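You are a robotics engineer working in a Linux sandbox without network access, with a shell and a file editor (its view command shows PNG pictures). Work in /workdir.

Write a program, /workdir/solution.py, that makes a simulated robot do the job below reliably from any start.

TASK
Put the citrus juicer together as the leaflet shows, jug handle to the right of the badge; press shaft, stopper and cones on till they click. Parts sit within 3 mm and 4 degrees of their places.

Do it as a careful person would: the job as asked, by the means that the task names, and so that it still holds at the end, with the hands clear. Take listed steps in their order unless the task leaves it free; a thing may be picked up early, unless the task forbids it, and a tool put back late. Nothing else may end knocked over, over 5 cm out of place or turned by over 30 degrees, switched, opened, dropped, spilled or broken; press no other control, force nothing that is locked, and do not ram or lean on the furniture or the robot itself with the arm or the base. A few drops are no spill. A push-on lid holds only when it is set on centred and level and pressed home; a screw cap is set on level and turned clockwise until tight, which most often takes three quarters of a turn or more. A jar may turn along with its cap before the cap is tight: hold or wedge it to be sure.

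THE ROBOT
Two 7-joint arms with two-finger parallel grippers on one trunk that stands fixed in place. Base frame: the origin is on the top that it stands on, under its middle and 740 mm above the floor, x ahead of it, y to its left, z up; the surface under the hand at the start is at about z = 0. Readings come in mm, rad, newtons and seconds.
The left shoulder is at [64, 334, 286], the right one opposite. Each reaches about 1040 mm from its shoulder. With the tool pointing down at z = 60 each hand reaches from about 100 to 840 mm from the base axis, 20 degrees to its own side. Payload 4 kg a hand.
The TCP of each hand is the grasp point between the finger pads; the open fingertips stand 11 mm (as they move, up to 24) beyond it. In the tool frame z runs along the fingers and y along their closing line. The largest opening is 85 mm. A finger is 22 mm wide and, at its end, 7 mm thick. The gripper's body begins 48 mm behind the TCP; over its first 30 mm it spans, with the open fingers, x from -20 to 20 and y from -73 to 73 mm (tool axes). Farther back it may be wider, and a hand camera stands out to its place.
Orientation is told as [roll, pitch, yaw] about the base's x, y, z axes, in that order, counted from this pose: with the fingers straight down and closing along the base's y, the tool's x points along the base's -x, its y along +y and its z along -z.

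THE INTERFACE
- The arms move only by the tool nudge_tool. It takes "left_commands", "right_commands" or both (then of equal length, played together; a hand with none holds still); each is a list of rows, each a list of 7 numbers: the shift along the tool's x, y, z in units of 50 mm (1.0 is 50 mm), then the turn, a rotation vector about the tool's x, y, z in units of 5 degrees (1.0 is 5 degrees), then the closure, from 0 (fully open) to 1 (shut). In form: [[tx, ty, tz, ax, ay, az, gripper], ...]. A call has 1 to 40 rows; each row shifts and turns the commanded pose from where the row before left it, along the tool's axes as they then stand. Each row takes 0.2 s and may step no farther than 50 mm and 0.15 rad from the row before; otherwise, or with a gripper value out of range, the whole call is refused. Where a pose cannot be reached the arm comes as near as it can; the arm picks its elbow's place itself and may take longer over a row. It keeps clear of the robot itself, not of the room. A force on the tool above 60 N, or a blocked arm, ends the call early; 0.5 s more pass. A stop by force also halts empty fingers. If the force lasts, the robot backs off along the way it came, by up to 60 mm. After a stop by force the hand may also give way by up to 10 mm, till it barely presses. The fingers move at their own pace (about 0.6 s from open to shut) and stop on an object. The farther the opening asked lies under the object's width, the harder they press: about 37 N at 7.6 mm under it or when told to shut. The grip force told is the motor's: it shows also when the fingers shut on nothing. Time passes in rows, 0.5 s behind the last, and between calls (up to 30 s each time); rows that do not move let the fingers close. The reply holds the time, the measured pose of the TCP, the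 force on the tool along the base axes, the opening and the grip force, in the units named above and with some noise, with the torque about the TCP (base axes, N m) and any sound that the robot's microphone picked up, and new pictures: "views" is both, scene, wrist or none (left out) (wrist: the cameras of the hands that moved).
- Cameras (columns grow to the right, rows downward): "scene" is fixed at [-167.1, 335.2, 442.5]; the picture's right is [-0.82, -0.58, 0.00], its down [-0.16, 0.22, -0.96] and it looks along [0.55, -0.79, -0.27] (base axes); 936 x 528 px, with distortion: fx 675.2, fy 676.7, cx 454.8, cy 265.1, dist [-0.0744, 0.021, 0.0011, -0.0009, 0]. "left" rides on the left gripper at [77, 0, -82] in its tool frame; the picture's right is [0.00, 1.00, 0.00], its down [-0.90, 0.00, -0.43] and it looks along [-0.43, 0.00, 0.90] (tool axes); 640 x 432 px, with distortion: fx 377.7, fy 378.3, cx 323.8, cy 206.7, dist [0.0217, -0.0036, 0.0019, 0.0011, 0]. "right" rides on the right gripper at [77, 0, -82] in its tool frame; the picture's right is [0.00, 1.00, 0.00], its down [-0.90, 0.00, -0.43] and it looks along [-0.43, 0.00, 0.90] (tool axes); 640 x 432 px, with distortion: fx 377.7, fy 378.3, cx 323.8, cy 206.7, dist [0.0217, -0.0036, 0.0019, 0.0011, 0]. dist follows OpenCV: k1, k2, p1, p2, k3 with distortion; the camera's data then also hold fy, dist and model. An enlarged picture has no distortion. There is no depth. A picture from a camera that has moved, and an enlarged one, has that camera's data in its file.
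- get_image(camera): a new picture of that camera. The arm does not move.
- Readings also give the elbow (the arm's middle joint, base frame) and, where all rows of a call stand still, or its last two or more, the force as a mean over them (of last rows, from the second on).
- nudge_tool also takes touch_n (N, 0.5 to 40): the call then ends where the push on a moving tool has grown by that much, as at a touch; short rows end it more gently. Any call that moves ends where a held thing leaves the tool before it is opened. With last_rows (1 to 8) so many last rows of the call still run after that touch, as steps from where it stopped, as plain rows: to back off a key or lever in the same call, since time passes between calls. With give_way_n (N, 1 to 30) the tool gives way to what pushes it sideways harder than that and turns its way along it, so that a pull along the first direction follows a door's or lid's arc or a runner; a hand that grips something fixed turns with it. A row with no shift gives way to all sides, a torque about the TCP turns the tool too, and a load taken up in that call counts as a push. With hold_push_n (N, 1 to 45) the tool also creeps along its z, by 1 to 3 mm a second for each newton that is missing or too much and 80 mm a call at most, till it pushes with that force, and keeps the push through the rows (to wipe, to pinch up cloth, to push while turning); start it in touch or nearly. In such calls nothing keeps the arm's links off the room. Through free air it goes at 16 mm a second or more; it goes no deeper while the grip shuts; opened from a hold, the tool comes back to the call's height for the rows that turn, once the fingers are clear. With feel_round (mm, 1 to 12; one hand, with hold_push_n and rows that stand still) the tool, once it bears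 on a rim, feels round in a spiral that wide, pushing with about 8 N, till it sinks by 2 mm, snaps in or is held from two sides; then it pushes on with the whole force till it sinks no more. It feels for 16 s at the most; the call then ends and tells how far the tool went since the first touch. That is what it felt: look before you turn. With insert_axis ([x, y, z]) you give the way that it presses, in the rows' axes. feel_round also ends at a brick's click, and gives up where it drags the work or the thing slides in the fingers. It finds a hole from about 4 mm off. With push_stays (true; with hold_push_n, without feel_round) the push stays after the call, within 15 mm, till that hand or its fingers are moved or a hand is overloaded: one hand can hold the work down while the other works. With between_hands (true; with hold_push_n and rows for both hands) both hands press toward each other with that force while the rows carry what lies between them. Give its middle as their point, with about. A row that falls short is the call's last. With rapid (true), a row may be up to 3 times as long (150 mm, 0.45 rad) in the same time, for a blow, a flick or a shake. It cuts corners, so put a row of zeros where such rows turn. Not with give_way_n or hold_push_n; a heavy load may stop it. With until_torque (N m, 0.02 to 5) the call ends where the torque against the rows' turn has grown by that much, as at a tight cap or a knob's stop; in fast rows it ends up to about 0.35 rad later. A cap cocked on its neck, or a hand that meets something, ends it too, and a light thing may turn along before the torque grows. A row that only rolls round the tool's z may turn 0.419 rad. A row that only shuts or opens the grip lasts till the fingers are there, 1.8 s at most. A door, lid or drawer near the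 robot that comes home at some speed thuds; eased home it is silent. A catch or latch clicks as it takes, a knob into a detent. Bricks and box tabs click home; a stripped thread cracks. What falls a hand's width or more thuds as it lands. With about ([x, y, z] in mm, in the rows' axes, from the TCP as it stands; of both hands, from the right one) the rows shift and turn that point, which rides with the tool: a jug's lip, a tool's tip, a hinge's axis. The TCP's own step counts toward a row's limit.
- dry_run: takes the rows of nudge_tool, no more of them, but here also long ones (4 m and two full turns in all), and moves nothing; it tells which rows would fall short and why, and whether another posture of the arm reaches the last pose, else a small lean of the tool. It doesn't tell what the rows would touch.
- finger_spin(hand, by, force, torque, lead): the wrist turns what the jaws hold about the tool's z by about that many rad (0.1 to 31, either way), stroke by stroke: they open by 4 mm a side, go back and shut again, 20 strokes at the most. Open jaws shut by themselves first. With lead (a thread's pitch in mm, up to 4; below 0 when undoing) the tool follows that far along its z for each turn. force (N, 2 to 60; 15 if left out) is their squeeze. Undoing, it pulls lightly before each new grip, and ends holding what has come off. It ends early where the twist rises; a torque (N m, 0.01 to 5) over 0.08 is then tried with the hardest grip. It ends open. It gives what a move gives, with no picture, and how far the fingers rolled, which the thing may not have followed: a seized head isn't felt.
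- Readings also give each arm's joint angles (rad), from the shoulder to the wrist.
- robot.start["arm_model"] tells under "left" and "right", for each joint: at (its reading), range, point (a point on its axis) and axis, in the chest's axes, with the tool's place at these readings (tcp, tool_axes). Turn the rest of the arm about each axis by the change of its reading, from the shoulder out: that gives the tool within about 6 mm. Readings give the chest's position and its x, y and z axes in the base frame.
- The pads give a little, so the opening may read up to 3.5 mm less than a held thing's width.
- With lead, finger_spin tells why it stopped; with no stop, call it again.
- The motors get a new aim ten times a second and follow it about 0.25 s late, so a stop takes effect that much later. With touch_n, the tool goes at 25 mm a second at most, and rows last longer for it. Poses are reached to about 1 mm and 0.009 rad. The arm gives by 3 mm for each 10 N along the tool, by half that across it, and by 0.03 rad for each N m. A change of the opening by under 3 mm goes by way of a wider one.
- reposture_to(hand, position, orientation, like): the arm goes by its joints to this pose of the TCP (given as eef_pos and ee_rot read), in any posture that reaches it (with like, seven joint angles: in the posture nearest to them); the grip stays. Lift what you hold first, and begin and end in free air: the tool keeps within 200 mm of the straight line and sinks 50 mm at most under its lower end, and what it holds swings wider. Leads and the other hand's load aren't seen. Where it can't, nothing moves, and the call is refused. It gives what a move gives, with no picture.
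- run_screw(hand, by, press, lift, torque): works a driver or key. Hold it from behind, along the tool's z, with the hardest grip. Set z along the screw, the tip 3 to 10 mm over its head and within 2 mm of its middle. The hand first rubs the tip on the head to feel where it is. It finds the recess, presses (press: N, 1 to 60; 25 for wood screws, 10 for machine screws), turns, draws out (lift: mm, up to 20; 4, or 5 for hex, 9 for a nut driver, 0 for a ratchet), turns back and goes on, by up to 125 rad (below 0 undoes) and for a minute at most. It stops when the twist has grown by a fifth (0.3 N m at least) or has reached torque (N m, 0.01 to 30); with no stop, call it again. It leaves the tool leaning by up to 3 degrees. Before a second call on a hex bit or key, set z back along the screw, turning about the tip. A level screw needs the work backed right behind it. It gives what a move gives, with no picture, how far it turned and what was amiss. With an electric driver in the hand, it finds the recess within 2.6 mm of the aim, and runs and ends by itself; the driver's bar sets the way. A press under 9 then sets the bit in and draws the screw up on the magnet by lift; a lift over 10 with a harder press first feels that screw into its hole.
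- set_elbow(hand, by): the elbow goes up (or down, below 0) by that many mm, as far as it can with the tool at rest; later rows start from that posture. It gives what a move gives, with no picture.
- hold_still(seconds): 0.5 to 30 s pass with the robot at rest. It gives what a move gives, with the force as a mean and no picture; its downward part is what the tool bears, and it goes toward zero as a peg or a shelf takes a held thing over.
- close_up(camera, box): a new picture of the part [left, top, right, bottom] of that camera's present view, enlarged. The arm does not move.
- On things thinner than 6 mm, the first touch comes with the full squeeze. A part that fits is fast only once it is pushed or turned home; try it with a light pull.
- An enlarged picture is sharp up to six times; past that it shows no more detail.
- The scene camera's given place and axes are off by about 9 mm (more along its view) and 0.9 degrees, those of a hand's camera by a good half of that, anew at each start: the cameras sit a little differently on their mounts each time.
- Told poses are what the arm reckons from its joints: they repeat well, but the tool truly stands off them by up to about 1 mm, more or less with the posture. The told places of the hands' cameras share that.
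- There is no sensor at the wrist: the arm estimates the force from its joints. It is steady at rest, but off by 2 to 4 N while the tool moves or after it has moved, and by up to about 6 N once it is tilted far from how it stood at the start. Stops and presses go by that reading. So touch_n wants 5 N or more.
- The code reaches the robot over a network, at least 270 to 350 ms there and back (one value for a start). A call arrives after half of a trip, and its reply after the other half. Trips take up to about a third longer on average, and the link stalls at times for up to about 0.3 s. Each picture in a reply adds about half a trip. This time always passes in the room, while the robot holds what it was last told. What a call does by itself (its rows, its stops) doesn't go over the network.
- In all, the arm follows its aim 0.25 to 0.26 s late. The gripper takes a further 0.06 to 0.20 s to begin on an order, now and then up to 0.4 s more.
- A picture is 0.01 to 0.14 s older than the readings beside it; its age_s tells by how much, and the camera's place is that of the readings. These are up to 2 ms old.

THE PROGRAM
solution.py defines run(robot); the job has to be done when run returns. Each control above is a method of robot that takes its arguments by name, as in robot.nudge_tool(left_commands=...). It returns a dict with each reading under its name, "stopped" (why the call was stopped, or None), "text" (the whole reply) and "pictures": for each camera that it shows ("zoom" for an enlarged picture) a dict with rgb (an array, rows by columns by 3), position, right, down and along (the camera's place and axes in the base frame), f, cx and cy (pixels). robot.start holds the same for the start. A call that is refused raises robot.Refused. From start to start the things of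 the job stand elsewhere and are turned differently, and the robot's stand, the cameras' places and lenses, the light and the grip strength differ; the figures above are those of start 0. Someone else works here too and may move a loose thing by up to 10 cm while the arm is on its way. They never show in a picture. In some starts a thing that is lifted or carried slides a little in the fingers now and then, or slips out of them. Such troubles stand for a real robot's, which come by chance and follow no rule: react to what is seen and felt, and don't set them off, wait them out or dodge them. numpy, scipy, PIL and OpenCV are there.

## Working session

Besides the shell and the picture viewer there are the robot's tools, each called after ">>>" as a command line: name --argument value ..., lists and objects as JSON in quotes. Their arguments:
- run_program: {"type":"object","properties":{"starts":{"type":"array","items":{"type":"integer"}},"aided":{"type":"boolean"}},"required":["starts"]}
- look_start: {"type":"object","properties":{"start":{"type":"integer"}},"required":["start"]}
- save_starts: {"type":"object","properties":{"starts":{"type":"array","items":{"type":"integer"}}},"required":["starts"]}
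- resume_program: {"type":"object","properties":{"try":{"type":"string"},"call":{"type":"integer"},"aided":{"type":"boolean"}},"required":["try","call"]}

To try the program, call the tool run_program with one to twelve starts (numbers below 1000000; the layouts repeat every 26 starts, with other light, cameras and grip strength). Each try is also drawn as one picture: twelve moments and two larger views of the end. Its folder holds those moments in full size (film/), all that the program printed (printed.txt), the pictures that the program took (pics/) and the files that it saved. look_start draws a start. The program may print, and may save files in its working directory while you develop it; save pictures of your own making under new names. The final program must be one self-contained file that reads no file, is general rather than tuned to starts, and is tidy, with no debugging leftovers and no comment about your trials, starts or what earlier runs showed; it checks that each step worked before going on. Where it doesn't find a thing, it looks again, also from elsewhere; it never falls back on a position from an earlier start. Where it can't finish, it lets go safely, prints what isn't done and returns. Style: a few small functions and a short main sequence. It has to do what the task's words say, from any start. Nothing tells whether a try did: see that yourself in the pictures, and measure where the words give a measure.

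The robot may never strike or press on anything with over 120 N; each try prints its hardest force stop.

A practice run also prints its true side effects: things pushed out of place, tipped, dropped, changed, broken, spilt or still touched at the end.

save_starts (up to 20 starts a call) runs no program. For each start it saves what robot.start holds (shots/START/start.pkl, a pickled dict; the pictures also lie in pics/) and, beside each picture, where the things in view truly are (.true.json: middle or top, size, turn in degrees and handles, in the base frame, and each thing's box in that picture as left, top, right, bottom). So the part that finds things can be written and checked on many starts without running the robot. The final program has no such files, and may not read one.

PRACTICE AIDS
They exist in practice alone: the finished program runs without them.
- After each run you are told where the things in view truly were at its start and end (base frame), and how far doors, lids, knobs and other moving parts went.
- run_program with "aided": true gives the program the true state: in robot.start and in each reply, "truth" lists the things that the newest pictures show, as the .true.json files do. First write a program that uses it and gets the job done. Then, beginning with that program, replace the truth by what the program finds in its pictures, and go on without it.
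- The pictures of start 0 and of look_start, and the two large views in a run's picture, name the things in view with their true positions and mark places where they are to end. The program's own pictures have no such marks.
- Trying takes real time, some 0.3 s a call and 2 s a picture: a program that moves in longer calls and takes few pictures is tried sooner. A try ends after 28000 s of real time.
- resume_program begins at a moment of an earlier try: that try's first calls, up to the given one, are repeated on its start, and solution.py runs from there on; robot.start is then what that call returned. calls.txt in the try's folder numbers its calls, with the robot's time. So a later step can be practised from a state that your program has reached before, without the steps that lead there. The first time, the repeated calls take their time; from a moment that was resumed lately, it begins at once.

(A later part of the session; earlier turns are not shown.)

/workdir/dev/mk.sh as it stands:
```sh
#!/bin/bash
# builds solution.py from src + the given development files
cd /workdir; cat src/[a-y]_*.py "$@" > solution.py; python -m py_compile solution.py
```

```bash
cd /workdir && cat src/e_bench.py src/f_find.py
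```

```text
# ---------------------------------------------------------------- the table

# The robot's fixed parts: the arms' posts, and the mast with its foot and plate.
POSTS = np.array([(60, 330, 170, 52, 170, 0), (60, -330, 170, 52, 170, 0), (0, 0, 20, 50, 20, 0), (0, 0, 65, 40, 25, 0),
                  *((x, y, 102, 15, 10, 0) for x in range(57, -100, -17) for y in (-12, 12)),
                  *((12 - z / 5, 0, z, 26, 25, 0) for z in range(130, 800, 50))], float)
KIT_REACH = 460     # the kit lies this far to either side of its leaflet


def gap_between(drums, others):
    sideways = cdist(drums[:, :2], others[:, :2]) - drums[:, 3:4] - others[:, 3]
    upward = np.abs(drums[:, 2:3] - others[:, 2]) - drums[:, 4:5] - others[:, 4]
    gaps = np.where(np.minimum(sideways, upward) > 0, np.hypot(sideways, upward), np.maximum(sideways, upward))
    return (gaps - drums[:, 5:] - others[:, 5]).min()


class Bench:
    """The two arms and what they know of the table. One arm works while the other waits at its home."""

    def __init__(self, robot):
        self.arms = [Arm(robot, "left"), Arm(robot, "right")]
        self.arm = self.arms[1]
        self.juicer = replace(BASE)             # grows by each part
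        self.places = {}                        # of the juicer and the loose parts
        self.touched, self.fitted = set(), []
        self.lost_catches = 0                   # open, and not to be closed by pressing
        self.leaflet = self.front = self.back = self.right = None

    @property
    def calibrated(self):
        return [arm for arm in self.arms if arm.mount is not MOUNT]

    def seat(self, part):
        return self.places[self.juicer] @ shift(*part.seat)

    def note_fitted(self, part):
        self.fitted.append(part)
        self.places.pop(part, None)
        self.juicer.shape = self.juicer.shape.topped(part.shape, shift(*part.seat))

    def note_table(self, views, leaflet):
        """Finds the table's edges, in the leaflet's frame. Walls stand at the back and on the right."""
        self.leaflet, xs, ys = leaflet, np.arange(-900, 500, 10), np.arange(-900, 500, 10)
        wood, seen = share_of(views, "wood", moved(self.leaflet, grid(xs, ys)))
        bare = cv2.morphologyEx(np.uint8(wood > 0.6 * seen + 0.3).reshape(len(xs), -1), cv2.MORPH_OPEN, np.ones((5, 5)))
        self.front, self.back = xs[bare.sum(1) > 8][[0, -1]]
        self.right = ys[bare.sum(0) > 8][0]

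    def open_spots(self, spots):
        """Those of the spots where a part of the kit can lie."""
        x, y, _ = moved(inv(self.leaflet), spots).T
        under_leaflet = (np.abs(y) < 210) & (x > 0)
        return spots[(x > self.front) & (x < self.back) & ~under_leaflet & (cdist(spots[:, :2], POSTS[:3, :2]).min(1) > 60)]

    def things(self, ignore=()):
        sheet = grid([21], span(200, 25), np.arange(10, 270, 20))
        sheet[:, 0] += LEAFLET_SLOPE * sheet[:, 2]
        return np.vstack([POSTS, np.c_[moved(self.leaflet, sheet), np.full((len(sheet), 3), (20, 10, 0))],
                          *(part.shape.drums(pose) for part, pose in self.places.items() if part not in ignore)])

    def obstacles(self, arm, ignore=()):
        other = self.arms[arm is self.arms[0]]
        return np.vstack([self.things(ignore), other.drums(other.posture(other.home), 85), (*other.shoulder[:2], 500, 60, 200, 0)])

    def clearance(self, drums, obstacles):
        x, y, z = moved(inv(self.leaflet), drums[:, :3]).T
        walls = (np.minimum(self.back - x, y - self.right) - drums[:, 3] - drums[:, 5]).min() - 10
        return min(walls, gap_between(drums, obstacles)) if (z + 2 > drums[:, 5]).all() else -50

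    def route_clearance(self, arm, poses):
        obstacles, postures = self.obstacles(arm, [arm.load]), [arm.posture(pose) for pose in poses]
        postures = [arm.joints if joints is None else joints for joints in postures]
        return min(self.clearance(arm.drums(joints, arm.opening), obstacles) for start, end in zip(postures, postures[1:])
                   for joints in np.linspace(start, end, 2 + int(25 * np.abs(end - start).max())))

    def ranked(self, options, opening, ignore=(), least=3):
        """Of the options (cost, arm, poses, ...), those whose poses are reached with room to spare, the best first."""
        obstacles, ranking = {arm: self.obstacles(arm, ignore) for arm in self.arms}, []
        for cost, arm, poses, *rest in options:
            postures = [arm.posture(pose) for pose in poses]
            if any(joints is None for joints in postures):
                continue
            room = min(self.clearance(arm.drums(joints, opening), obstacles[arm]) for joints in postures)
            effort = np.abs(postures[0] - arm.joints).max() + 5 * abs(postures[0][4]) + 15 * (arm is not self.arm)
            if room > least:
                ranking.append((cost + effort + 300 / (min(room, 30) + 5), arm, poses, *rest))
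        return sorted(ranking, key=lambda option: option[0])

    def choose_home(self, arm):
        """Swings the arm's home outward as far as the walls allow."""
        side = np.sign(arm.shoulder[1])
        for bearing in np.arange(side * arm.bearing(arm.home), 70, 5):
            pose = arm.aloft(side * bearing)
            if self.clearance(arm.drums(arm.posture(pose), 85), POSTS) < 40:
                break
            arm.home = pose

    def go(self, arm, goal):
        """Takes the tool to the goal, over whatever stands in its way."""
        if arm is not self.arm:
            self.go(self.arm, self.arm.home)
            self.arm = arm
        if is_near(arm.aim, goal, 1, 1):
            return
        at_ends = min(self.route_clearance(arm, [pose, pose]) for pose in (arm.aim, goal))
        for room, share, height in product((25, 6), (0, 0.4, 1), range(0, 460, 30)):
            route = [arm.raised(arm.aim, height, share), arm.raised(goal, height, share), goal]
            if self.route_clearance(arm, [arm.aim] + route) > min(room, at_ends - 2):
                break
        else:
            raise Setback("there is no free way for the hand")
        for pose in route:
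            if not is_near(arm.aim, pose, 1, 1):
                arm.travel(pose)

    def look_at(self, point, distance, arms=None, side=(0, 0, 0)):
        """Takes a camera to where it looks down on the point, from that side if one is given."""
        options = []
        for arm, yaw, tilt, nearer in product(arms or self.arms, range(0, 360, 20), (0, -40, -20, 20, 40, 60), (0, 0.2, 0.35)):
            yaw += arm.bearing(shift(*point))
            sight = MOUNT[:3, 3] + distance * (1 - nearer) * np.array([-0.31, 0, 0.95])
            pose = shift(*point) @ turn(z=yaw) @ DOWN @ turn(y=tilt) @ shift(*-sight)
            cost = abs(tilt) / 3 + 40 * nearer - 80 * min(unit(moved(pose, MOUNT[:3, 3]) - point) @ side, 0.6)
            options.append((cost, arm, [pose]))
        for _, arm, (pose,) in self.ranked(options, 85):
            self.go(arm, pose)
            return arm.look()
        raise Setback("no camera can be taken to the spot")


# ---------------------------------------------------------------- finding things

TABLE = grid(np.arange(-150, 800, 6), span(1300, 6))
NEARBY = grid(span(12, 0.75), span(12, 0.75))
SIDEWAYS = (2, 2, 0, 0, 0, 0)


def sweep(arm, reach):
    """Pictures all round, from high above the hand's starting place."""
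    poses = [arm.aloft(arm.bearing(arm.home), yaw, reach) for yaw in range(36, 360, 72)]
    for pose in poses[::-1] if arm.posture(poses[0])[6] * arm.joints[6] < 0 else poses:
        arm.travel(pose)
        yield arm.look()


def rests(bench, part):
    """The poses in which the part may lie: upright and turned as last seen; once it was touched, also tipped over."""
    falls = part.falls if part in bench.touched else ()
    yaw = heading(bench.places.get(part, shift())[:, 1]) - 90
    return [turn(z=yaw)] + [turn(z=yaw + angle) @ part.shape.lying(tilt) for tilt in falls
                            for angle in range(0, 360, 15 if tilt < 180 else 360)]


def take_stock(bench, views, parts, spots):
    """Notes where among the spots the views show these parts. The clearest finds claim their places first."""
    wood, seen = share_of(views, "wood", spots + (0, 0, 8))
    finds = [(score, part, pose) for part in parts for rest in rests(bench, part)
             for pose, score in search(views, part.shape.core, rest, spots[seen - wood > 0.5])]
    taken = {part: pose for part, pose in bench.places.items() if part not in parts}
    for score, part, pose in sorted(finds, key=lambda find: -find[0]):
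        gaps = (gap_between(part.shape.core.drums(pose), other.shape.drums(place)) for other, place in taken.items())
        if score > 0.42 and part not in taken and min(gaps, default=0) > -10:
            turned, shown = facing(views, part, pose) if part.period else (pose, 0)
            taken[part] = bench.places[part] = turned if shown > 0.15 else pose
    return all(part in taken for part in parts)


def spots_near(bench, pose, reach):
    return bench.open_spots(TABLE[norm(TABLE[:, :2] - pose[:2, 3], axis=1) < reach])


def kit_spots(bench):
    return bench.open_spots(TABLE[np.abs(moved(inv(bench.leaflet), TABLE)[:, 1]) < KIT_REACH])


def hunt(bench, part):
    """Looks for a part round its last place, then from spot after spot over the kit. Tells whether it found it."""
    last = bench.places.pop(part, None)
    rounds = [] if last is None else [(last[:3, 3] * (1, 1, 0), spots_near(bench, last, 200))]
    rounds += [(point, kit_spots(bench)) for point in moved(bench.leaflet, grid((-280, -120), (0, 280, -280)))]
    views = []
    for point, spots in rounds:
        views.append(bench.look_at(point, 460))
        if take_stock(bench, views, [part], spots):
            return True
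    return False


def has_stayed(part, place, found, mm):
    return norm(moved(found, part.shape.middle) - moved(place, part.shape.middle)) < mm and is_near(place, found, 50, 20)


def measure(bench, part, play=9):
    """Refines the part's place with an enlarged picture, and gives that picture."""
    place, arm = bench.places[part], bench.arm
    view, load = arm.zoom(part.shape, place, 10), [(arm.load.shape, arm.pose @ arm.hold)] if arm.load else []
    if is_fallen(place):
        pose, support = track(view, part.shape, place, NEARBY, (2, 2, 0, 0, 0, 2), turns=span(14, 2))
    else:
        pose, support = track(view, part.shape, place, NEARBY, SIDEWAYS, load)
    if support < 0.55 or not has_stayed(part, place, pose, play):
        raise Setback(f"the {part.name} is not where it was")
    bench.places[part] = swivel(view, part.shape, pose) if part in (JUG, WIPER) else pose
    return view


def calibration_poses(bench, arm, part):
    """Poses from which the camera sees the part from all sides, near and far."""
    top = shift(*bench.places[part][:2, 3], part.shape.top) @ turn(z=arm.bearing(bench.places[part]))
    poses = [top @ turn(z=yaw) @ DOWN @ shift(x, y, -z) for yaw, x, y, z in (
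        (40, 0, 0, 50), (80, 0, 70, 170), (140, 0, -25, 50), (180, -60, -50, 170), (220, 0, 25, 50), (280, 0, -70, 170), (320, 0, 0, 50))]
    return [pose for pose in poses if bench.ranked([(0, arm, [pose])], 120)]


def calibrate(bench, arm):
    """Works out how the camera sits on the hand."""
    choices = {part: calibration_poses(bench, arm, part) for part in bench.places}
    part = max(choices, key=lambda part: len(choices[part]) + part.shape.core.radius / 30 - (part is COVER))
    shape, place, views = part.shape.core, shift(*bench.places[part][:2, 3]), []
    for pose in choices[part]:
        bench.go(arm, pose)
        views.append(arm.zoom(shape, place, 15))
    for shifts in grid(span(27, 1.5), span(27, 1.5), span(18, 3)), IN_PLACE:
        place = fit_mount(arm, shape, [(view, track(view, shape, place, shifts, (3, 3, 5, 0.5, 0.5, 0))[0]) for view in views])
    if len(views) < 4 or min(match_edges(view, shape, place, 0.8)[3] for view in views) < 0.55:
        arm.mount = MOUNT
        take_stock(bench, [bench.look_at(place[:3, 3], 460)], [part], spots_near(bench, place, 150))
        raise Setback("the camera's pictures do not agree")


def find_badge(bench):
    """Measures where the juicer stands and how it is turned, from the side of its badge."""
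    juicer = bench.juicer
    for angle in (0, 0, 100, 0, -100, 0, 180, 0):
        place = bench.places[juicer] @ turn(z=angle)
        view = bench.look_at(moved(place, (0, -50, 35)), 200 + juicer.shape.top, bench.calibrated, side=-place[:3, 1])
        take_stock(bench, [view], [juicer], spots_near(bench, place, 130))
        side = unit(moved(inv(bench.places[juicer]), view.eye) - (0, -66, 35))
        if facing([view], juicer, bench.places[juicer])[1] > 0.3 and side[1] < -0.1:
            view = measure(bench, juicer)
            bench.places[juicer] = swivel(view, BASE.shape, bench.places[juicer])
            return
    raise Setback("the badge is nowhere to be seen")


def survey(bench):
    """Finds the juicer's base, the leaflet, the walls and the parts."""
    views = []
    for reach in (320, 430):
        views += [view for arm in bench.arms for view in sweep(arm, reach)]
        if take_stock(bench, views, [bench.juicer], TABLE):
            leaflet, score = find_leaflet(views, bench.places[bench.juicer])
            if score > 0.76:
                break
    else:
        raise Setback("the juicer's base or its leaflet is nowhere to be seen")
    bench.note_table(views, leaflet)
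    take_stock(bench, views, STEPS, kit_spots(bench))
    for arm in bench.arms:
        bench.choose_home(arm)
    bench.arm, first = sorted(bench.arms, key=lambda arm: sum(
        (10 if part is bench.juicer else 1) for part, place in bench.places.items() if 230 < arm.distance(place) < 690))
    persist(bench, calibrate, first)
    for part, place in list(bench.places.items()):
        take_stock(bench, views, [part], spots_near(bench, place, 25))
    persist(bench, find_badge)
    for part in STEPS:
        if part not in bench.places:
            persist(bench, hunt, part)
```

```bash
cd /workdir && cat src/g_job.py; cat dev/dbg.py dev/drop.py; cat dev/g.sh dev/ed.py dev/off.py
```

```text
# ---------------------------------------------------------------- handling the parts

HOVER = 18              # how far over the juicer a part is lined up
FINGER_CORNER = 17      # how high the middle of a leaning finger's end has to stay over the table
ATTEMPTS = 6


def grasps(part, place, arm, tilts):
    """Ways to take the part, as (tilt, pose of the tool in the part's frame)."""
    outward = arm.bearing(place) - heading(place[:, 0])
    for tilt, yaw in product(tilts, outward + np.arange(0, 360, 10)):
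        if part is not WIPER or abs(wrapped(yaw, 180)) < 39:
            height = part.tips + 11 * np.abs(turn(y=tilt)[2, :3]).sum()
            yield tilt, turn(z=yaw) @ shift(0, part.rim, height) @ DOWN @ turn(y=tilt) @ shift(z=11 - fingertips(part.width))


def righting_grasps(part, place):
    """Ways to take a part that has tipped over, as (cost, pose of the tool in the part's frame).
    At best the hand leans halfway toward the side that is to come up."""
    inverted = lean_of(place) > 150
    waist = part.shape.top - FINGER_CORNER if inverted else max(FINGER_CORNER, 0.4 * part.shape.top)
    lift = max(FINGER_CORNER - moved(part.shape.lying(part.falls[0]), (0, 0, waist))[2], 0)
    for spin, lean, yaw in product(range(0, 360, 30 if inverted else 360), range(36, 130, 6), (0, 180)):
        yield abs(lean - 48), (turn(z=spin) @ shift(-lift, 0, waist) @ turn(y=-lean - 90 * inverted)
                               @ turn(z=yaw) @ DOWN @ shift(z=11 - fingertips(part.width)))


def approach(part, tool):
    """The poses from which the hand looks at the part, hovers over it and grips it."""
    depth = part.shape.top - part.tips
    return [tool @ shift(z=-depth - back) for back in (130, 15, -depth)]


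def fingers_clear(shape, tool, width):
    """Whether the fingers keep off the shape while they hold something this wide and let it go."""
    across = width / 2 + np.arange(0, 15, 1.5)
    points = grid(span(13, 2), np.r_[-across, across], np.arange(1.5, -50, -3))
    points[points[:, 2] < -33, 0] *= 1.6
    return not any(solid.holds(moved(tool @ shift(z=fingertips(width)), points)).any() for solid in shape.solids)


def seat_for(bench, part, arm, hold):
    """The pose on the juicer, in its frame, to which the arm best brings the part when it holds it like this; or None."""
    juicer = bench.places[bench.juicer]
    seats = [shift(*part.seat) @ turn(z=yaw) for yaw in np.arange(0, 360, part.period or 15)]
    options = [(0, arm, [shift(z=rise) @ juicer @ seat @ inv(hold) for rise in (part.entry + HOVER, 0)], seat) for seat in seats]
    return next((seat for *_, seat in bench.ranked(options, 85, [bench.juicer, part])
                 if fingers_clear(bench.juicer.shape, seat @ inv(hold), part.width)), None)


def free_places(bench, part, arms):
    """Open places on the table that one of these arms reaches with ease, the nearest first."""
    places = [shift(*spot) for spot in moved(bench.leaflet, grid(np.arange(bench.front + 120, 0, 30), span(360, 30)))]
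    things, footprint = bench.things([part]), np.array([[0, 0, 30, part.shape.radius, 30, 0]])
    places = [place for place in places if any(290 < arm.distance(place) < 640 for arm in arms)
              and gap_between(footprint + np.r_[place[:3, 3], 0, 0, 0], things) > 35]
    return sorted(places, key=lambda place: norm((place - bench.places.get(part, bench.arm.pose))[:2, 3]))


def set_down_poses(bench, part, arm, hold, arms):
    """Where the arm can put the part, held like this, on the table for one of these arms: upright if the hold allows."""
    grasp = inv(hold)
    rest = shift() if lean_of(grasp) > 110 else part.shape.lying(part.falls[0]) @ turn(z=-heading(grasp[:, 2]))
    for place in free_places(bench, part, arms):
        poses = [place @ turn(z=arm.bearing(place) + yaw - heading((rest @ grasp)[:, 1])) @ rest for yaw in range(0, 360, 30)]
        options = [(30 * unit(place[:3, 3] - arm.shoulder) @ pose[:3, 2], arm,
                    approach(part, pose @ grasp) + [shift(z=40) @ pose @ grasp], pose) for pose in poses]
        yield from (pose for *_, pose in bench.ranked(options, part.width + 12, [part])[:1])


def pickups(bench, part, place, tilts):
    """The (arm, grasp) by which the part can well be taken from the place, the best first."""
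    options = [(1.5 * abs(tilt), arm, approach(part, place @ grasp), grasp) for arm in bench.arms
               for tilt, grasp in (righting_grasps(part, place) if is_fallen(place) else grasps(part, place, arm, tilts))]
    ways = bench.ranked(options, part.width + 12, [part], least=-4)
    return [(arm, grasp) for cost, arm, _, grasp in ways if cost < ways[0][0] + 60]


def direct_way(bench, part, ways):
    """The first (arm, grasp) that takes the part straight onto the juicer, or None."""
    return next(((arm, grasp) for arm, grasp in ways if seat_for(bench, part, arm, inv(grasp)) is not None), None)


def plan(bench, part):
    """The arm and the grasp for the part; and a place on the table, if it has to be taken anew from there."""
    ways = pickups(bench, part, bench.places[part], span(part.lean, 12))
    if not is_fallen(bench.places[part]) and (way := direct_way(bench, part, ways)):
        return *way, None
    fitters = [arm for arm in bench.arms
               if any(seat_for(bench, part, arm, inv(grasp)) is not None for _, grasp in grasps(part, shift(), arm, [0]))]
    for arm, grasp in ways:
        for stopover in set_down_poses(bench, part, arm, inv(grasp), fitters):
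            if is_fallen(stopover) or direct_way(bench, part, pickups(bench, part, stopover, [0])):
                return arm, grasp, stopover
    raise Setback(f"the {part.name} is out of reach")


def is_held(arm, part):
    return arm.closure == 1 and max(part.width - 5, 1) < arm.opening < part.width + 3


def pick(bench, part, arm, grasp):
    place = bench.places[part]
    bench.go(arm, approach(part, place @ grasp)[0])
    if not (take_stock(bench, [arm.look()], [part], spots_near(bench, place, 130)) or hunt(bench, part)):
        raise Setback(f"the {part.name} is nowhere to be seen")
    if not has_stayed(part, place, bench.places[part], 12):
        raise Setback(f"the {part.name} is not where it was")
    bench.go(arm, approach(part, bench.places[part] @ grasp)[0])
    bench.touched.add(part)
    measure(bench, part)
    arm.grip(part.width + 12)
    arm.slide(approach(part, bench.places[part] @ grasp)[1], step=5, touch_n=10)
    measure(bench, part, play=3.5)
    if not arm.slide(bench.places[part] @ grasp, step=3, touch_n=8):
        raise Setback(f"the fingers do not get round the {part.name}")
    arm.grip(0)
    if not is_held(arm, part):
        raise Setback(f"the fingers missed the {part.name}")
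    view = measure(bench, part)
    arm.load, arm.hold = part, inv(view.tool) @ bench.places[part]
    arm.sighted = sight_load(arm, view)
    arm.slide(arm.raised(arm.aim, arm.aim[2, 3] + 40), step=10)


def sight_load(arm, view, slide=0):
    """The pose of the held part in the tool frame, as far as one picture tells it. It may have slid down this far."""
    shape, pose, shifts = arm.load.shape, view.tool @ arm.hold, grid([0], [0], np.arange(-slide, 0.1, 0.5))
    pose = shift(*shifts[(edge_match(view, shape, pose, shifts) + 0.01 * shifts[:, 2]).argmax()]) @ pose
    if arm.load is JUG:
        pose = swivel(view, shape, pose)
    return inv(view.tool) @ fit(view, shape, pose, view.tool @ shift(z=15), (2, 1, 2, 3, 3, 3))[0]


def check_hold(arm):
    """Allows for how the part has sunk or turned in the fingers. Tells whether it is still upright and in line."""
    part = arm.load
    if not is_held(arm, part):
        raise Setback(f"the {part.name} has slipped out")
    change = change_between(arm.sighted, sight_load(arm, arm.zoom(part.shape, arm.pose @ arm.hold, 14), 14))
    slide = nudged(change * (0, 0, abs(change[2]) > 1.5, 0, 0, part is JUG))
    arm.hold, arm.sighted = arm.hold @ slide, arm.sighted @ slide
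    return norm(change[:2]) < 1.5 and norm(change[3:5]) * min(part.shape.radius, 60) < 160


def release(bench, arm):
    part = arm.load
    arm.grip(part.width + 12)
    arm.load, bench.places[part] = None, arm.pose @ arm.hold
    arm.slide(approach(part, arm.aim)[1], step=10)
    arm.grip(85)


def set_down(bench, arm, place):
    tool = place @ inv(arm.hold)
    bench.go(arm, shift(z=25) @ tool)
    check_hold(arm)
    arm.lower(shift(z=-8) @ tool)
    part = arm.load
    release(bench, arm)
    bench.places[part] = place


def sight_seat(bench, part, arm, grasp):
    """Measures the part's seat with the empty hand, from the very pose in which the hand will bring the part."""
    seat = seat_for(bench, part, arm, inv(grasp))
    bench.go(arm, shift(z=part.entry + HOVER) @ bench.places[bench.juicer] @ seat @ grasp)
    measure(bench, bench.juicer, play=4)
    juicer = bench.places[bench.juicer]
    view, below = arm.zoom(part.shape.core, juicer @ seat, 20), juicer @ shift(*part.onto.seat)
    found = swivel(view, JUG.shape, below) if part is STOPPER else below
    found, support = fit(view, part.onto.shape, found, below, SIDEWAYS, [(bench.juicer.shape, juicer)] * (part is not STOPPER))
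    return found @ inv(below) @ juicer @ seat


def feel_in(arm, place):
    """Lowers the held part to the place; where it catches on a rim, tries a little to each side. Tells whether it got in."""
    for radius, angle in [(0, 0), *product([0.9], range(0, 360, 60)), *product([1.8], range(30, 360, 60))]:
        tool = shift(*moved(turn(z=angle), (radius, 0, 0))) @ place @ inv(arm.hold)
        arm.slide(shift(z=arm.aim[2, 3] - tool[2, 3]) @ tool)
        arm.lower(tool)
        in_line = check_hold(arm)
        if is_near(arm.pose @ arm.hold, shift(z=-2) @ place, 4, 1.5):
            return True
        if not in_line:
            break
        arm.slide(shift(z=4) @ arm.aim)
    return False


def insert(bench, arm, seat):
    """Lowers the held part onto its seat. One that clicks is let go just short of it, so that it centres itself."""
    part = arm.load
    bench.go(arm, shift(z=part.entry + HOVER) @ seat @ inv(arm.hold))
    if not check_hold(arm):
        raise Setback(f"the {part.name} has slid askew in the fingers")
    if part.clicks:
        measure(bench, bench.juicer, play=4)
    arm.slide(shift(z=part.entry + 5) @ seat @ inv(arm.hold), step=1, touch_n=7)
    if not feel_in(arm, shift(z=2.5) @ seat) or not (part.clicks or arm.lower(shift(z=-9) @ arm.aim)):
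        raise Setback(f"the {part.name} does not go home")
    release(bench, arm)


def press(bench, part):
    """Dabs on top of the part with the shut fingers, a little deeper each time, till it clicks.
    Fingers that bear on it for longer or harder than that drag the shaft out of its catch."""
    top = shift(*part.seat) @ shift(z=part.shape.top + fingertips(0))
    tools = [bench.places[bench.juicer] @ tool for tool in (top @ turn(z=yaw) @ DOWN for yaw in range(0, 360, 15))
             if fingers_clear(bench.juicer.shape, shift(z=3) @ tool, 0)]
    options = [(0, arm, [shift(z=15) @ tool, tool]) for arm in bench.calibrated for tool in tools]
    for _, arm, (above, on) in bench.ranked(options, 0, [bench.juicer])[:1]:
        arm.grip(0)
        bench.go(arm, above)
        measure(bench, bench.juicer, play=4)
        arm.slide(shift(z=3.5) @ on, step=3)
        snaps, force = arm.snaps, arm.force[2]
        for depth in np.arange(-1.8, 5, 0.2):
            hard = not arm.slide(shift(z=-depth) @ on) or arm.force[2] > force + 10
            arm.slide(shift(z=3.5) @ on)
            if hard or arm.snaps > snaps:
                break
        arm.slide(above, step=5)
        arm.grip(85)


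def open_catches(bench):
    return sum(part.clicks for part in bench.fitted) - sum(arm.snaps - arm.pops for arm in bench.arms)


def press_home(bench):
    """Presses until a click has been heard for each catch, also for one that has sprung open again."""
    for part in 2 * [bench.fitted[-1], SHAFT, STOPPER]:
        if part.clicks and part in bench.fitted and open_catches(bench) > bench.lost_catches:
            press(bench, part)
    if SMALL_CONE in bench.fitted:
        bench.lost_catches = open_catches(bench)
    elif open_catches(bench) > 0:
        raise Setback("a catch does not click")


def is_seated(bench, part):
    """Looks at the juicer, and tells whether the part sits in its place on it."""
    place, seat = bench.places[bench.juicer], bench.seat(part)
    whole, others = bench.juicer.shape.topped(part.shape, shift(*part.seat)), [(bench.juicer.shape, place)]
    bench.look_at(moved(place, (*part.seat[:2], whole.top)), 200, bench.calibrated)
    view = bench.arm.zoom(whole, place, 10)
    found = swivel(view, part.shape, seat) if part.period else seat
    found, support = fit(view, part.shape, found, seat, (2, 2, 1.5, 0.7, 0.7, 0), others)
    agreement = support * edge_match(view, part.shape, found, IN_PLACE, others)[0]
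    return agreement > 0.52 and (np.abs(change_between(seat, found)) < (3, 3, 5, 3, 3, 2.5)).all()


def take_off(bench, part):
    """Reaches for a part that may sit askew on the juicer, and stands it on the table."""
    place = bench.seat(part)
    options = [(0, arm, approach(part, place @ grasp), grasp) for arm in bench.calibrated for _, grasp in grasps(part, place, arm, [0])
               if fingers_clear(bench.juicer.shape, shift(*part.seat) @ grasp, part.width)]
    for _, arm, (_, above, around), grasp in bench.ranked(options, 85, [bench.juicer])[:1]:
        bench.go(arm, shift(z=part.entry) @ above)
        arm.grip(part.width + 14)
        arm.lower(around)
        arm.grip(0)
        if is_held(arm, part):
            arm.load, arm.hold, arm.sighted = part, inv(grasp), inv(grasp)
            return free_hand(bench)
    raise Setback(f"the {part.name} is nowhere to be seen")


def bring(bench, part):
    """Takes the part onto the juicer, or to a stopover on the table if it has to be taken anew from there."""
    arm, grasp, stopover = plan(bench, part)
    if arm not in bench.calibrated:
        calibrate(bench, arm)
    if stopover is None:
        seat = sight_seat(bench, part, arm, grasp)
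        pick(bench, part, arm, grasp)
        insert(bench, arm, seat)
    else:
        pick(bench, part, arm, grasp)
        set_down(bench, arm, stopover)


def add_part(bench, part):
    """Does what the part's whereabouts call for, until it is in its place."""
    for _ in range(8):
        place = bench.places.get(part)
        if part in bench.fitted:
            return press_home(bench)
        if place is not None and moved(place, part.shape.hull)[:, 2].min() < 3:
            bring(bench, part)
        elif is_seated(bench, part):
            bench.note_fitted(part)
        elif not hunt(bench, part):
            take_off(bench, part)
    raise Setback(f"the {part.name} does not stay in its place")


def free_hand(bench):
    """Stands what the hand holds on the table, and backs off."""
    arm, part = bench.arm, bench.arm.load
    if part and is_held(arm, part):
        if norm((arm.pose @ arm.hold - bench.seat(part))[:2, 3]) < 20:
            arm.slide(shift(z=part.seat[2] + part.entry + HOVER - (arm.pose @ arm.hold)[2, 3]) @ arm.aim, step=3, touch_n=10)
        for place in set_down_poses(bench, part, arm, arm.hold, [arm]):
            return set_down(bench, arm, place)
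        raise Setback(f"there is no place for the {part.name}")
    if part:
        return release(bench, arm)
    arm.grip(min(arm.opening + 12, 85))
    if arm.posture(arm.aim @ shift(z=-40)) is not None:
        arm.slide(arm.aim @ shift(z=-40))
    arm.grip(85)


def persist(bench, step, *things):
    """Tries the step; after a setback anew, with an empty hand and a new look at the juicer."""
    for attempt in range(ATTEMPTS):
        try:
            if attempt:
                free_hand(bench)
                if bench.calibrated:
                    find_badge(bench)
            return step(bench, *things)
        except Setback as why:
            print("Setback:", why)
    raise Setback("too many setbacks")


def withdraw(bench):
    """Takes the hands clear, empty."""
    try:
        free_hand(bench)
        bench.go(bench.arm, bench.arm.home)
    except Setback as why:
        print("The hand could not be taken clear:", why)


def run(robot):
    bench, to_do = Bench(robot), list(STEPS)
    try:
        survey(bench)
        for part in STEPS:
            persist(bench, add_part, part)
            to_do.remove(part)
    except Setback as why:
        print(f"Giving up: {why}. Not done:", ", ".join(part.name for part in to_do))
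    if bench.lost_catches > 0:
        print("Not done: a catch is open and does not click when pressed.")
    if bench.leaflet is not None:
        withdraw(bench)

# ---- development wrappers (not part of the final program)
import pickle, time, sys, builtins, traceback
np.set_printoptions(suppress=True,precision=1,linewidth=220)
TR={}; _LOG=[]; _ST={'n':0,'depth':0}; _F=[]
def log(*a):
    if not _F: _F.append(open('log.txt','w'))
    builtins.print(' '*_ST['depth'],*a,file=_F[0],flush=True)
def print(*a): log('PRINT',*a); builtins.print(f"#{_ST['n']}",*a)
class Spy:
    def __init__(s,r):
        s._r=r; s.start=dict(r.start); s.Refused=r.Refused; s._t(r.start)
        if 'right' not in s.start['pictures']: s.start['pictures']={c:r.get_image(camera=c)['pictures'][c] for c in('left','right')}
    def _t(s,rep):
        for t in rep.get('truth') or []:
            o=TR.get(t['name']); TR[t['name']]=t
            if o and t['name'] not in('wooden leg','thumb nut') and t['name']!=_ST.get('held') and (norm(np.subtract(o['centre'],t['centre']))>4 or abs(o['tilt']-t['tilt'])>5): log('TRUTH moved',t['name'],o['centre'],o['yaw'],'->',t['centre'],t['yaw'],t['tilt'])
            if t['name']==_ST.get('held') and _ST.get('open'): _ST['held']=None
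    def __getattr__(s,k):
        f=getattr(s._r,k)
        def g(**a):
            _ST['n']+=1
            try: rep=f(**a)
            except s.Refused as e: log('REFUSED',k,e); raise
            s._t(rep)
            h=a.get('hand') or ('left' if 'left_commands' in a else 'right' if 'right_commands' in a else None)
            if not h and 'heard' in rep['text']: print('PICTURE HEARD',rep['text'][-100:])
            if h and h+'_eef_pos' in rep:
                if h+'_commands' in a:
                    _ST['open']=a[h+'_commands'][-1][6]<1
                    if not _ST['open']: _ST['held']=_ST.get('part')
                opt={x:y for x,y in a.items() if x not in('left_commands','right_commands','hand','position','orientation','like')}
                extra=[l for l in rep['text'].split('\n') if not l.startswith(('time','left_','right_','chest','left joints','right joints'))]
                if 'like' in a and np.abs(np.subtract(a['like'],rep[h+'_joint angles'])).max()>.3: extra.append(f"POSTURE {np.round(a['like'],2).tolist()} {rep[h+'_joint angles']}")
                if 'pop' in rep['text'] or 'thud' in rep['text']: print([e for e in extra if 'heard' in e],_ST.get('part'))
                log(f"#{_ST['n']} t{rep['time']:.0f} {k[:3]} {h[0]}",rep[h+'_eef_pos'],np.degrees(rep[h+'_ee_rot']),'F',rep[h+'_ft_force'],'w',rep[h+'_width'],rep[h+'_gripper_force'],opt or '',[e.replace('the force on the tool changed by as much as was asked; the commanded pose now lies on the row\'s line, as far along as the tool got','TOUCH') for e in extra] or '')
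            return rep
        return g
def tr(name):
    t=TR.get(name); return t and (t['centre'],t['yaw'],t['tilt'],t.get('foot_top_z'))
def err(name,pose):
    t=TR.get(name); p=next((p for p in STEPS if p.name==name),BASE)
    if t: return f"{moved(pose,(5.7*(p is JUG),0,p.shape.top/2))-t['centre']}"+(f" y{wrapped(heading(pose[:,0])-t['yaw'],p.period):.1f}" if p.period else '')+f" t{lean_of(pose):.1f}/{t['tilt']}"
def ps(p): return f'{p[:3,3]} {turn_of(p)}'
def shape_name(sh):
    return next((p.name for p in STEPS if sh in(p.shape,p.shape.core)),'juicer base')
_vinit=View.__init__
def _v(self,picture,arm):
    _vinit(self,picture,arm); self.n=_ST['n']
    d={k:x for k,x in self.__dict__.items() if k in('tool','opening','focal','centre','size')}
    pickle.dump(dict(d,mount=arm.mount,side=arm.side,T=dict(TR),wide='dist' in picture),open(f'v{self.n:03d}.pkl','wb'))
    cv2.imwrite(f'v{self.n:03d}.png',np.uint8(np.round(self.rgb[...,::-1])))
View.__init__=_v
def _wrap(name,show=None,owner=None):
    f=getattr(owner,name) if owner else globals().get(name)
    if f is None: return
    def g(*a,**k):
        if not show:
            log('>',name,*[x.name if isinstance(x,Part) else x.side for x in a if isinstance(x,(Part,Arm))]); _ST['depth']+=1
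            if name=='add_part': _ST['part']=a[1].name
        t=time.process_time()
        try: r=f(*a,**k)
        finally:
            if not show: _ST['depth']-=1
        if show: log(name,show(r,*a,**k),'(%.1fs)'%(time.process_time()-t))
        return r
    if owner: setattr(owner,name,g)
    else: globals()[name]=g
def _fit(r,view,shape,pose,frame,spread,others=()):
    pickle.dump((view.n,shape_name(shape),len(shape.solids),pose,r[0],frame,spread,view.arm.mount),open('fits.pkl','ab'))
    return f'v{view.n} {shape_name(shape)} {r[0][:3,3]} d {ps(inv(pose)@r[0])} sup {r[1]:.2f} e {edge_match(view,shape,r[0],np.zeros((1,3)),others)[0]:.2f} before {err(shape_name(shape),pose)} after {err(shape_name(shape),r[0])}'
_wrap('fit',_fit)
def _search(r,views,shape,pose,*a):
    t=TR.get(shape_name(shape))
    return f'v{views[-1].n} {shape_name(shape)} '+' | '.join(f"{p[:2,3]} {s:.2f} err {norm(p[:2,3]-t['centre'][:2]) if t else -1:.0f}" for p,s in sorted(r,key=lambda x:-x[1])[:2])
def _stock(r,b,views,parts,spots):
    return f'v{views[-1].n} {r} '+' | '.join(f"{p.name.split()[-1]} {err(p.name,b.places[p]) if p in b.places else None}" for p in parts)+' '+str(sorted(_SC,reverse=True)[:4] if len(parts)==1 else '')+str(_SC.clear() or '')
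_SC=[]; _se=search
def search(*a):
    r=_se(*a); _SC.extend((round(float(s),2),int(round(lean_of(p))),*map(int,moved(p,a[1].middle)[:2])) for p,s in r); return r
_wrap('take_stock',_stock)
_wrap('facing',lambda r,views,part,*a:f'{heading(r[0][:,0]):.1f} {r[1]:.2f} T {tr(part.name)}')
_wrap('fit_mount',lambda r,arm,shape,s:f'{arm.side} {shape_name(shape)} {len(s)} views sup {[round(match_edges(v,shape,r,.8)[3],2).item() for v,_ in s]} {(inv(MOUNT)@arm.mount)[:3,3]} {turn_of(inv(MOUNT)@arm.mount).round(2).tolist()}')
_wrap('find_leaflet',lambda r,*a:f"{ps(r[0]@shift(96.5))} {r[1]:.2f} T {tr('juicer leaflet')}")
_wrap('plan',lambda r,b,p:f"{r[0].side} tilt {180-lean_of(r[1]):.0f} r {r[0].distance(b.places[p]):.0f} stopover {None if r[2] is None else r[2][:2,3]}")
_sl=Arm.slide
def _slide(self,*a,**k):
    r=_sl(self,*a,**k)
    if not is_near(self.pose,self.aim,1.2,.7): log('   off',(self.pose-self.aim)[:3,3],turn_of(inv(self.aim)@self.pose))
    return r
Arm.slide=_slide
def _sight(r,arm,view,*a):
    t=TR.get(arm.load.name); p=view.tool@arm.hold
    d=view.tool[:3,:3].T@(t['centre']-moved(p,(5.7*(arm.load is JUG),0,arm.load.shape.top/2)))
    y=wrapped(t['yaw']-heading(p[:,0]),arm.load.period) if arm.load.period else 0
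    if norm(d)>2.8 or t['tilt']>1 or abs(y)>2: print('SLIDE',arm.load.name,d,t['tilt'],round(y))
    pickle.dump((view.n,arm.load.name,arm.hold),open('holds.pkl','ab'))
    return f"v{view.n} true slide {d} tilt {t['tilt']} yaw {y:.1f}"
_wrap('sight_load',_sight)
_wrap('note_table',lambda r,b,*a:f'{b.front} {b.back} {b.right}',Bench)
_wrap('choose_home',lambda r,b,a:f'{a.side} {a.bearing(a.home):.0f}',Bench)
for _n in 'add_part hunt calibrate find_badge pick check_hold set_down insert is_seated press sight_seat press_home release free_hand take_off'.split(): _wrap(_n)
_run=run
def run(robot):
    t=time.process_time()
    try: _run(Spy(robot))
    except Exception as e: log(traceback.format_exc()); print('CRASH',repr(e))
    log('cpu %.0f'%(time.process_time()-t))
    b=TR.get('juicer base')
    if b:
        B=shift(*b['centre'][:2])@turn(z=b['yaw']); bad=[]
        for p in STEPS:
            t=TR.get(p.name)
            if not t: continue
            d=moved(inv(B),t['centre'])-p.seat-(5.7*(p is JUG),0,p.shape.top/2); y=wrapped(t['yaw']-b['yaw'],p.period) if p.period else 0
            log('END',p.name,d,y,t['tilt'])
            if norm(d)>2.5 or abs(y)>2 or t['tilt']>2: bad.append(p.name.split()[-1]+f' {norm(d):.1f} {y:.0f} {t["tilt"]}')
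        print('BAD' if bad else 'ALL GOOD',bad[:2])
_ins=insert; _DROPS={SHAFT:1,STOPPER:2}
def insert(bench,arm,seat):
    if _DROPS.get(arm.load,0)>0:
        _DROPS[arm.load]-=1; rng=np.random.default_rng()
        arm.slide(shift(z=30)@arm.aim@turn(*rng.uniform(-25,25,2))); arm.grip(arm.load.width+12); arm.grip(0)
        raise Setback('let go on purpose')
    _ins(bench,arm,seat)
_add=add_part
def add_part(bench,part):
    if part in(SHAFT,JUG,STOPPER): _add(bench,part)
#!/bin/bash
# g.sh run from-regex count [filter-regex]
sed -n "/$2/,\$p" /workdir/runs/$1/log.txt | grep -v -e 'wooden leg' -e 'thumb nut' | grep -E "${4:-.}" | head -${3:-40} | sed 's/  */ /g; s/\[ /[/g; s/ \]/]/g; s/ t0.0\/0//g; s/ before .* after/ err/; s/stopped in row//; s/(right hand)//;s/(left hand)//' | cut -c1-${W:-190}
def sub(f,*pairs):
    s=open(f).read()
    for a,b in pairs:
        assert a in s,(f,a)
        s=s.replace(a,b)
    open(f,'w').write(s)
def cut(f,a,b,new):
    s=open(f).read(); i=s.index(a); j=s.index(b,i) if b else len(s); open(f,'w').write(s[:i]+new+s[j:])
import glob,pickle,time,sys,os
for _f in sorted(glob.glob('/workdir/src/[a-y]_*.py')): exec(compile(open(_f).read(),_f,'exec'))
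np.set_printoptions(suppress=True,precision=2,linewidth=200)
class FA:
    def __init__(s): s.mount=MOUNT
def mkview(p,L,h,arm=None):
    a=arm or FA(); T=np.eye(4); T[:3,:3]=Rotation.from_euler('xyz',L[h+'_ee_rot']).as_matrix(); T=shift(*L[h+'_eef_pos'])@T@DOWN
    a.pose=T;a.opening=L[h+'_width']; return View(p,a)
def survey(f):
    out,T=pickle.load(open(f,'rb')); A={'left':FA(),'right':FA()}
    return [mkview(p,L,h,A[h]) for h,p,L in out],T
def draw(v,items,im=None,k=2,others=()):
    if im is None: im=cv2.resize(np.uint8(np.clip(v.rgb[...,::-1]*1.15,0,255)),None,fx=k,fy=k)
    for sh,pose in items:
        pts,_=seen_edges(v,sh,pose,others)
        for u in v.project(moved(pose,pts)): cv2.circle(im,tuple(np.int32((u*k+(k-1)/2)*16).tolist()),20,(255,0,255),-1,16,4)
    return im
def load(f,arm=None):
    d=pickle.load(open(f,'rb')); v=View.__new__(View)
    for k in('tool','opening','focal','centre','size'): setattr(v,k,d[k])
    v.rgb=d['rgb'].astype(np.float32); v.arm=arm or FA()
    if arm is None: v.arm.mount=d['mount']
    return v,d
_m=np.load('/workdir/dev/m1.npy'); MT1=MOUNT@shift(*_m[:3])@turn(*np.degrees(_m[3:]/200))
def old(f):
    p=pickle.load(open(f,'rb')); a=FA(); a.mount=MT1
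    return mkview(p,p['last'],'right',a),p
def vload(run,n,arm=None):
    d=pickle.load(open(f'{run}/v{n:03d}.pkl','rb')); v=View.__new__(View); v.n=n; v.T=d['T']
    for k in('tool','opening','focal','centre','size'): setattr(v,k,d[k])
    v.rgb=cv2.imread(f'{run}/v{n:03d}.png')[...,::-1].astype(np.float32); v.arm=arm or FA()
    if arm is None: v.arm.mount=d['mount']
    return v
def fits(run):
    f=open(f'{run}/fits.pkl','rb'); out=[]
    while True:
        try: out.append(pickle.load(f))
        except EOFError: return out
PARTS={p.name:p for p in [BASE]+STEPS}
```

```bash
cd /workdir && dev/mk.sh dev/dbg.py && ls runs | tail -30 | tr '\n' ' '; grep -l "slipped out" runs/*/printed.txt | while read f; do echo $f $(grep "slipped out" $f | head -2); done
```

```text
027_start4 027_start5 027_start7 027_start8 028_start0 029_start17 029_start2 029_start21 029_start3 029_start4 029_start5 030_start3 031_start3 032_start3 033_start3 034_start3 035_start3 036_start3 037_start3 038_start3 039_start3 040_start21 041_start3 042_start3 043_start3 044_start3 045_start21 046_start5 046_start6 046_start9 
```

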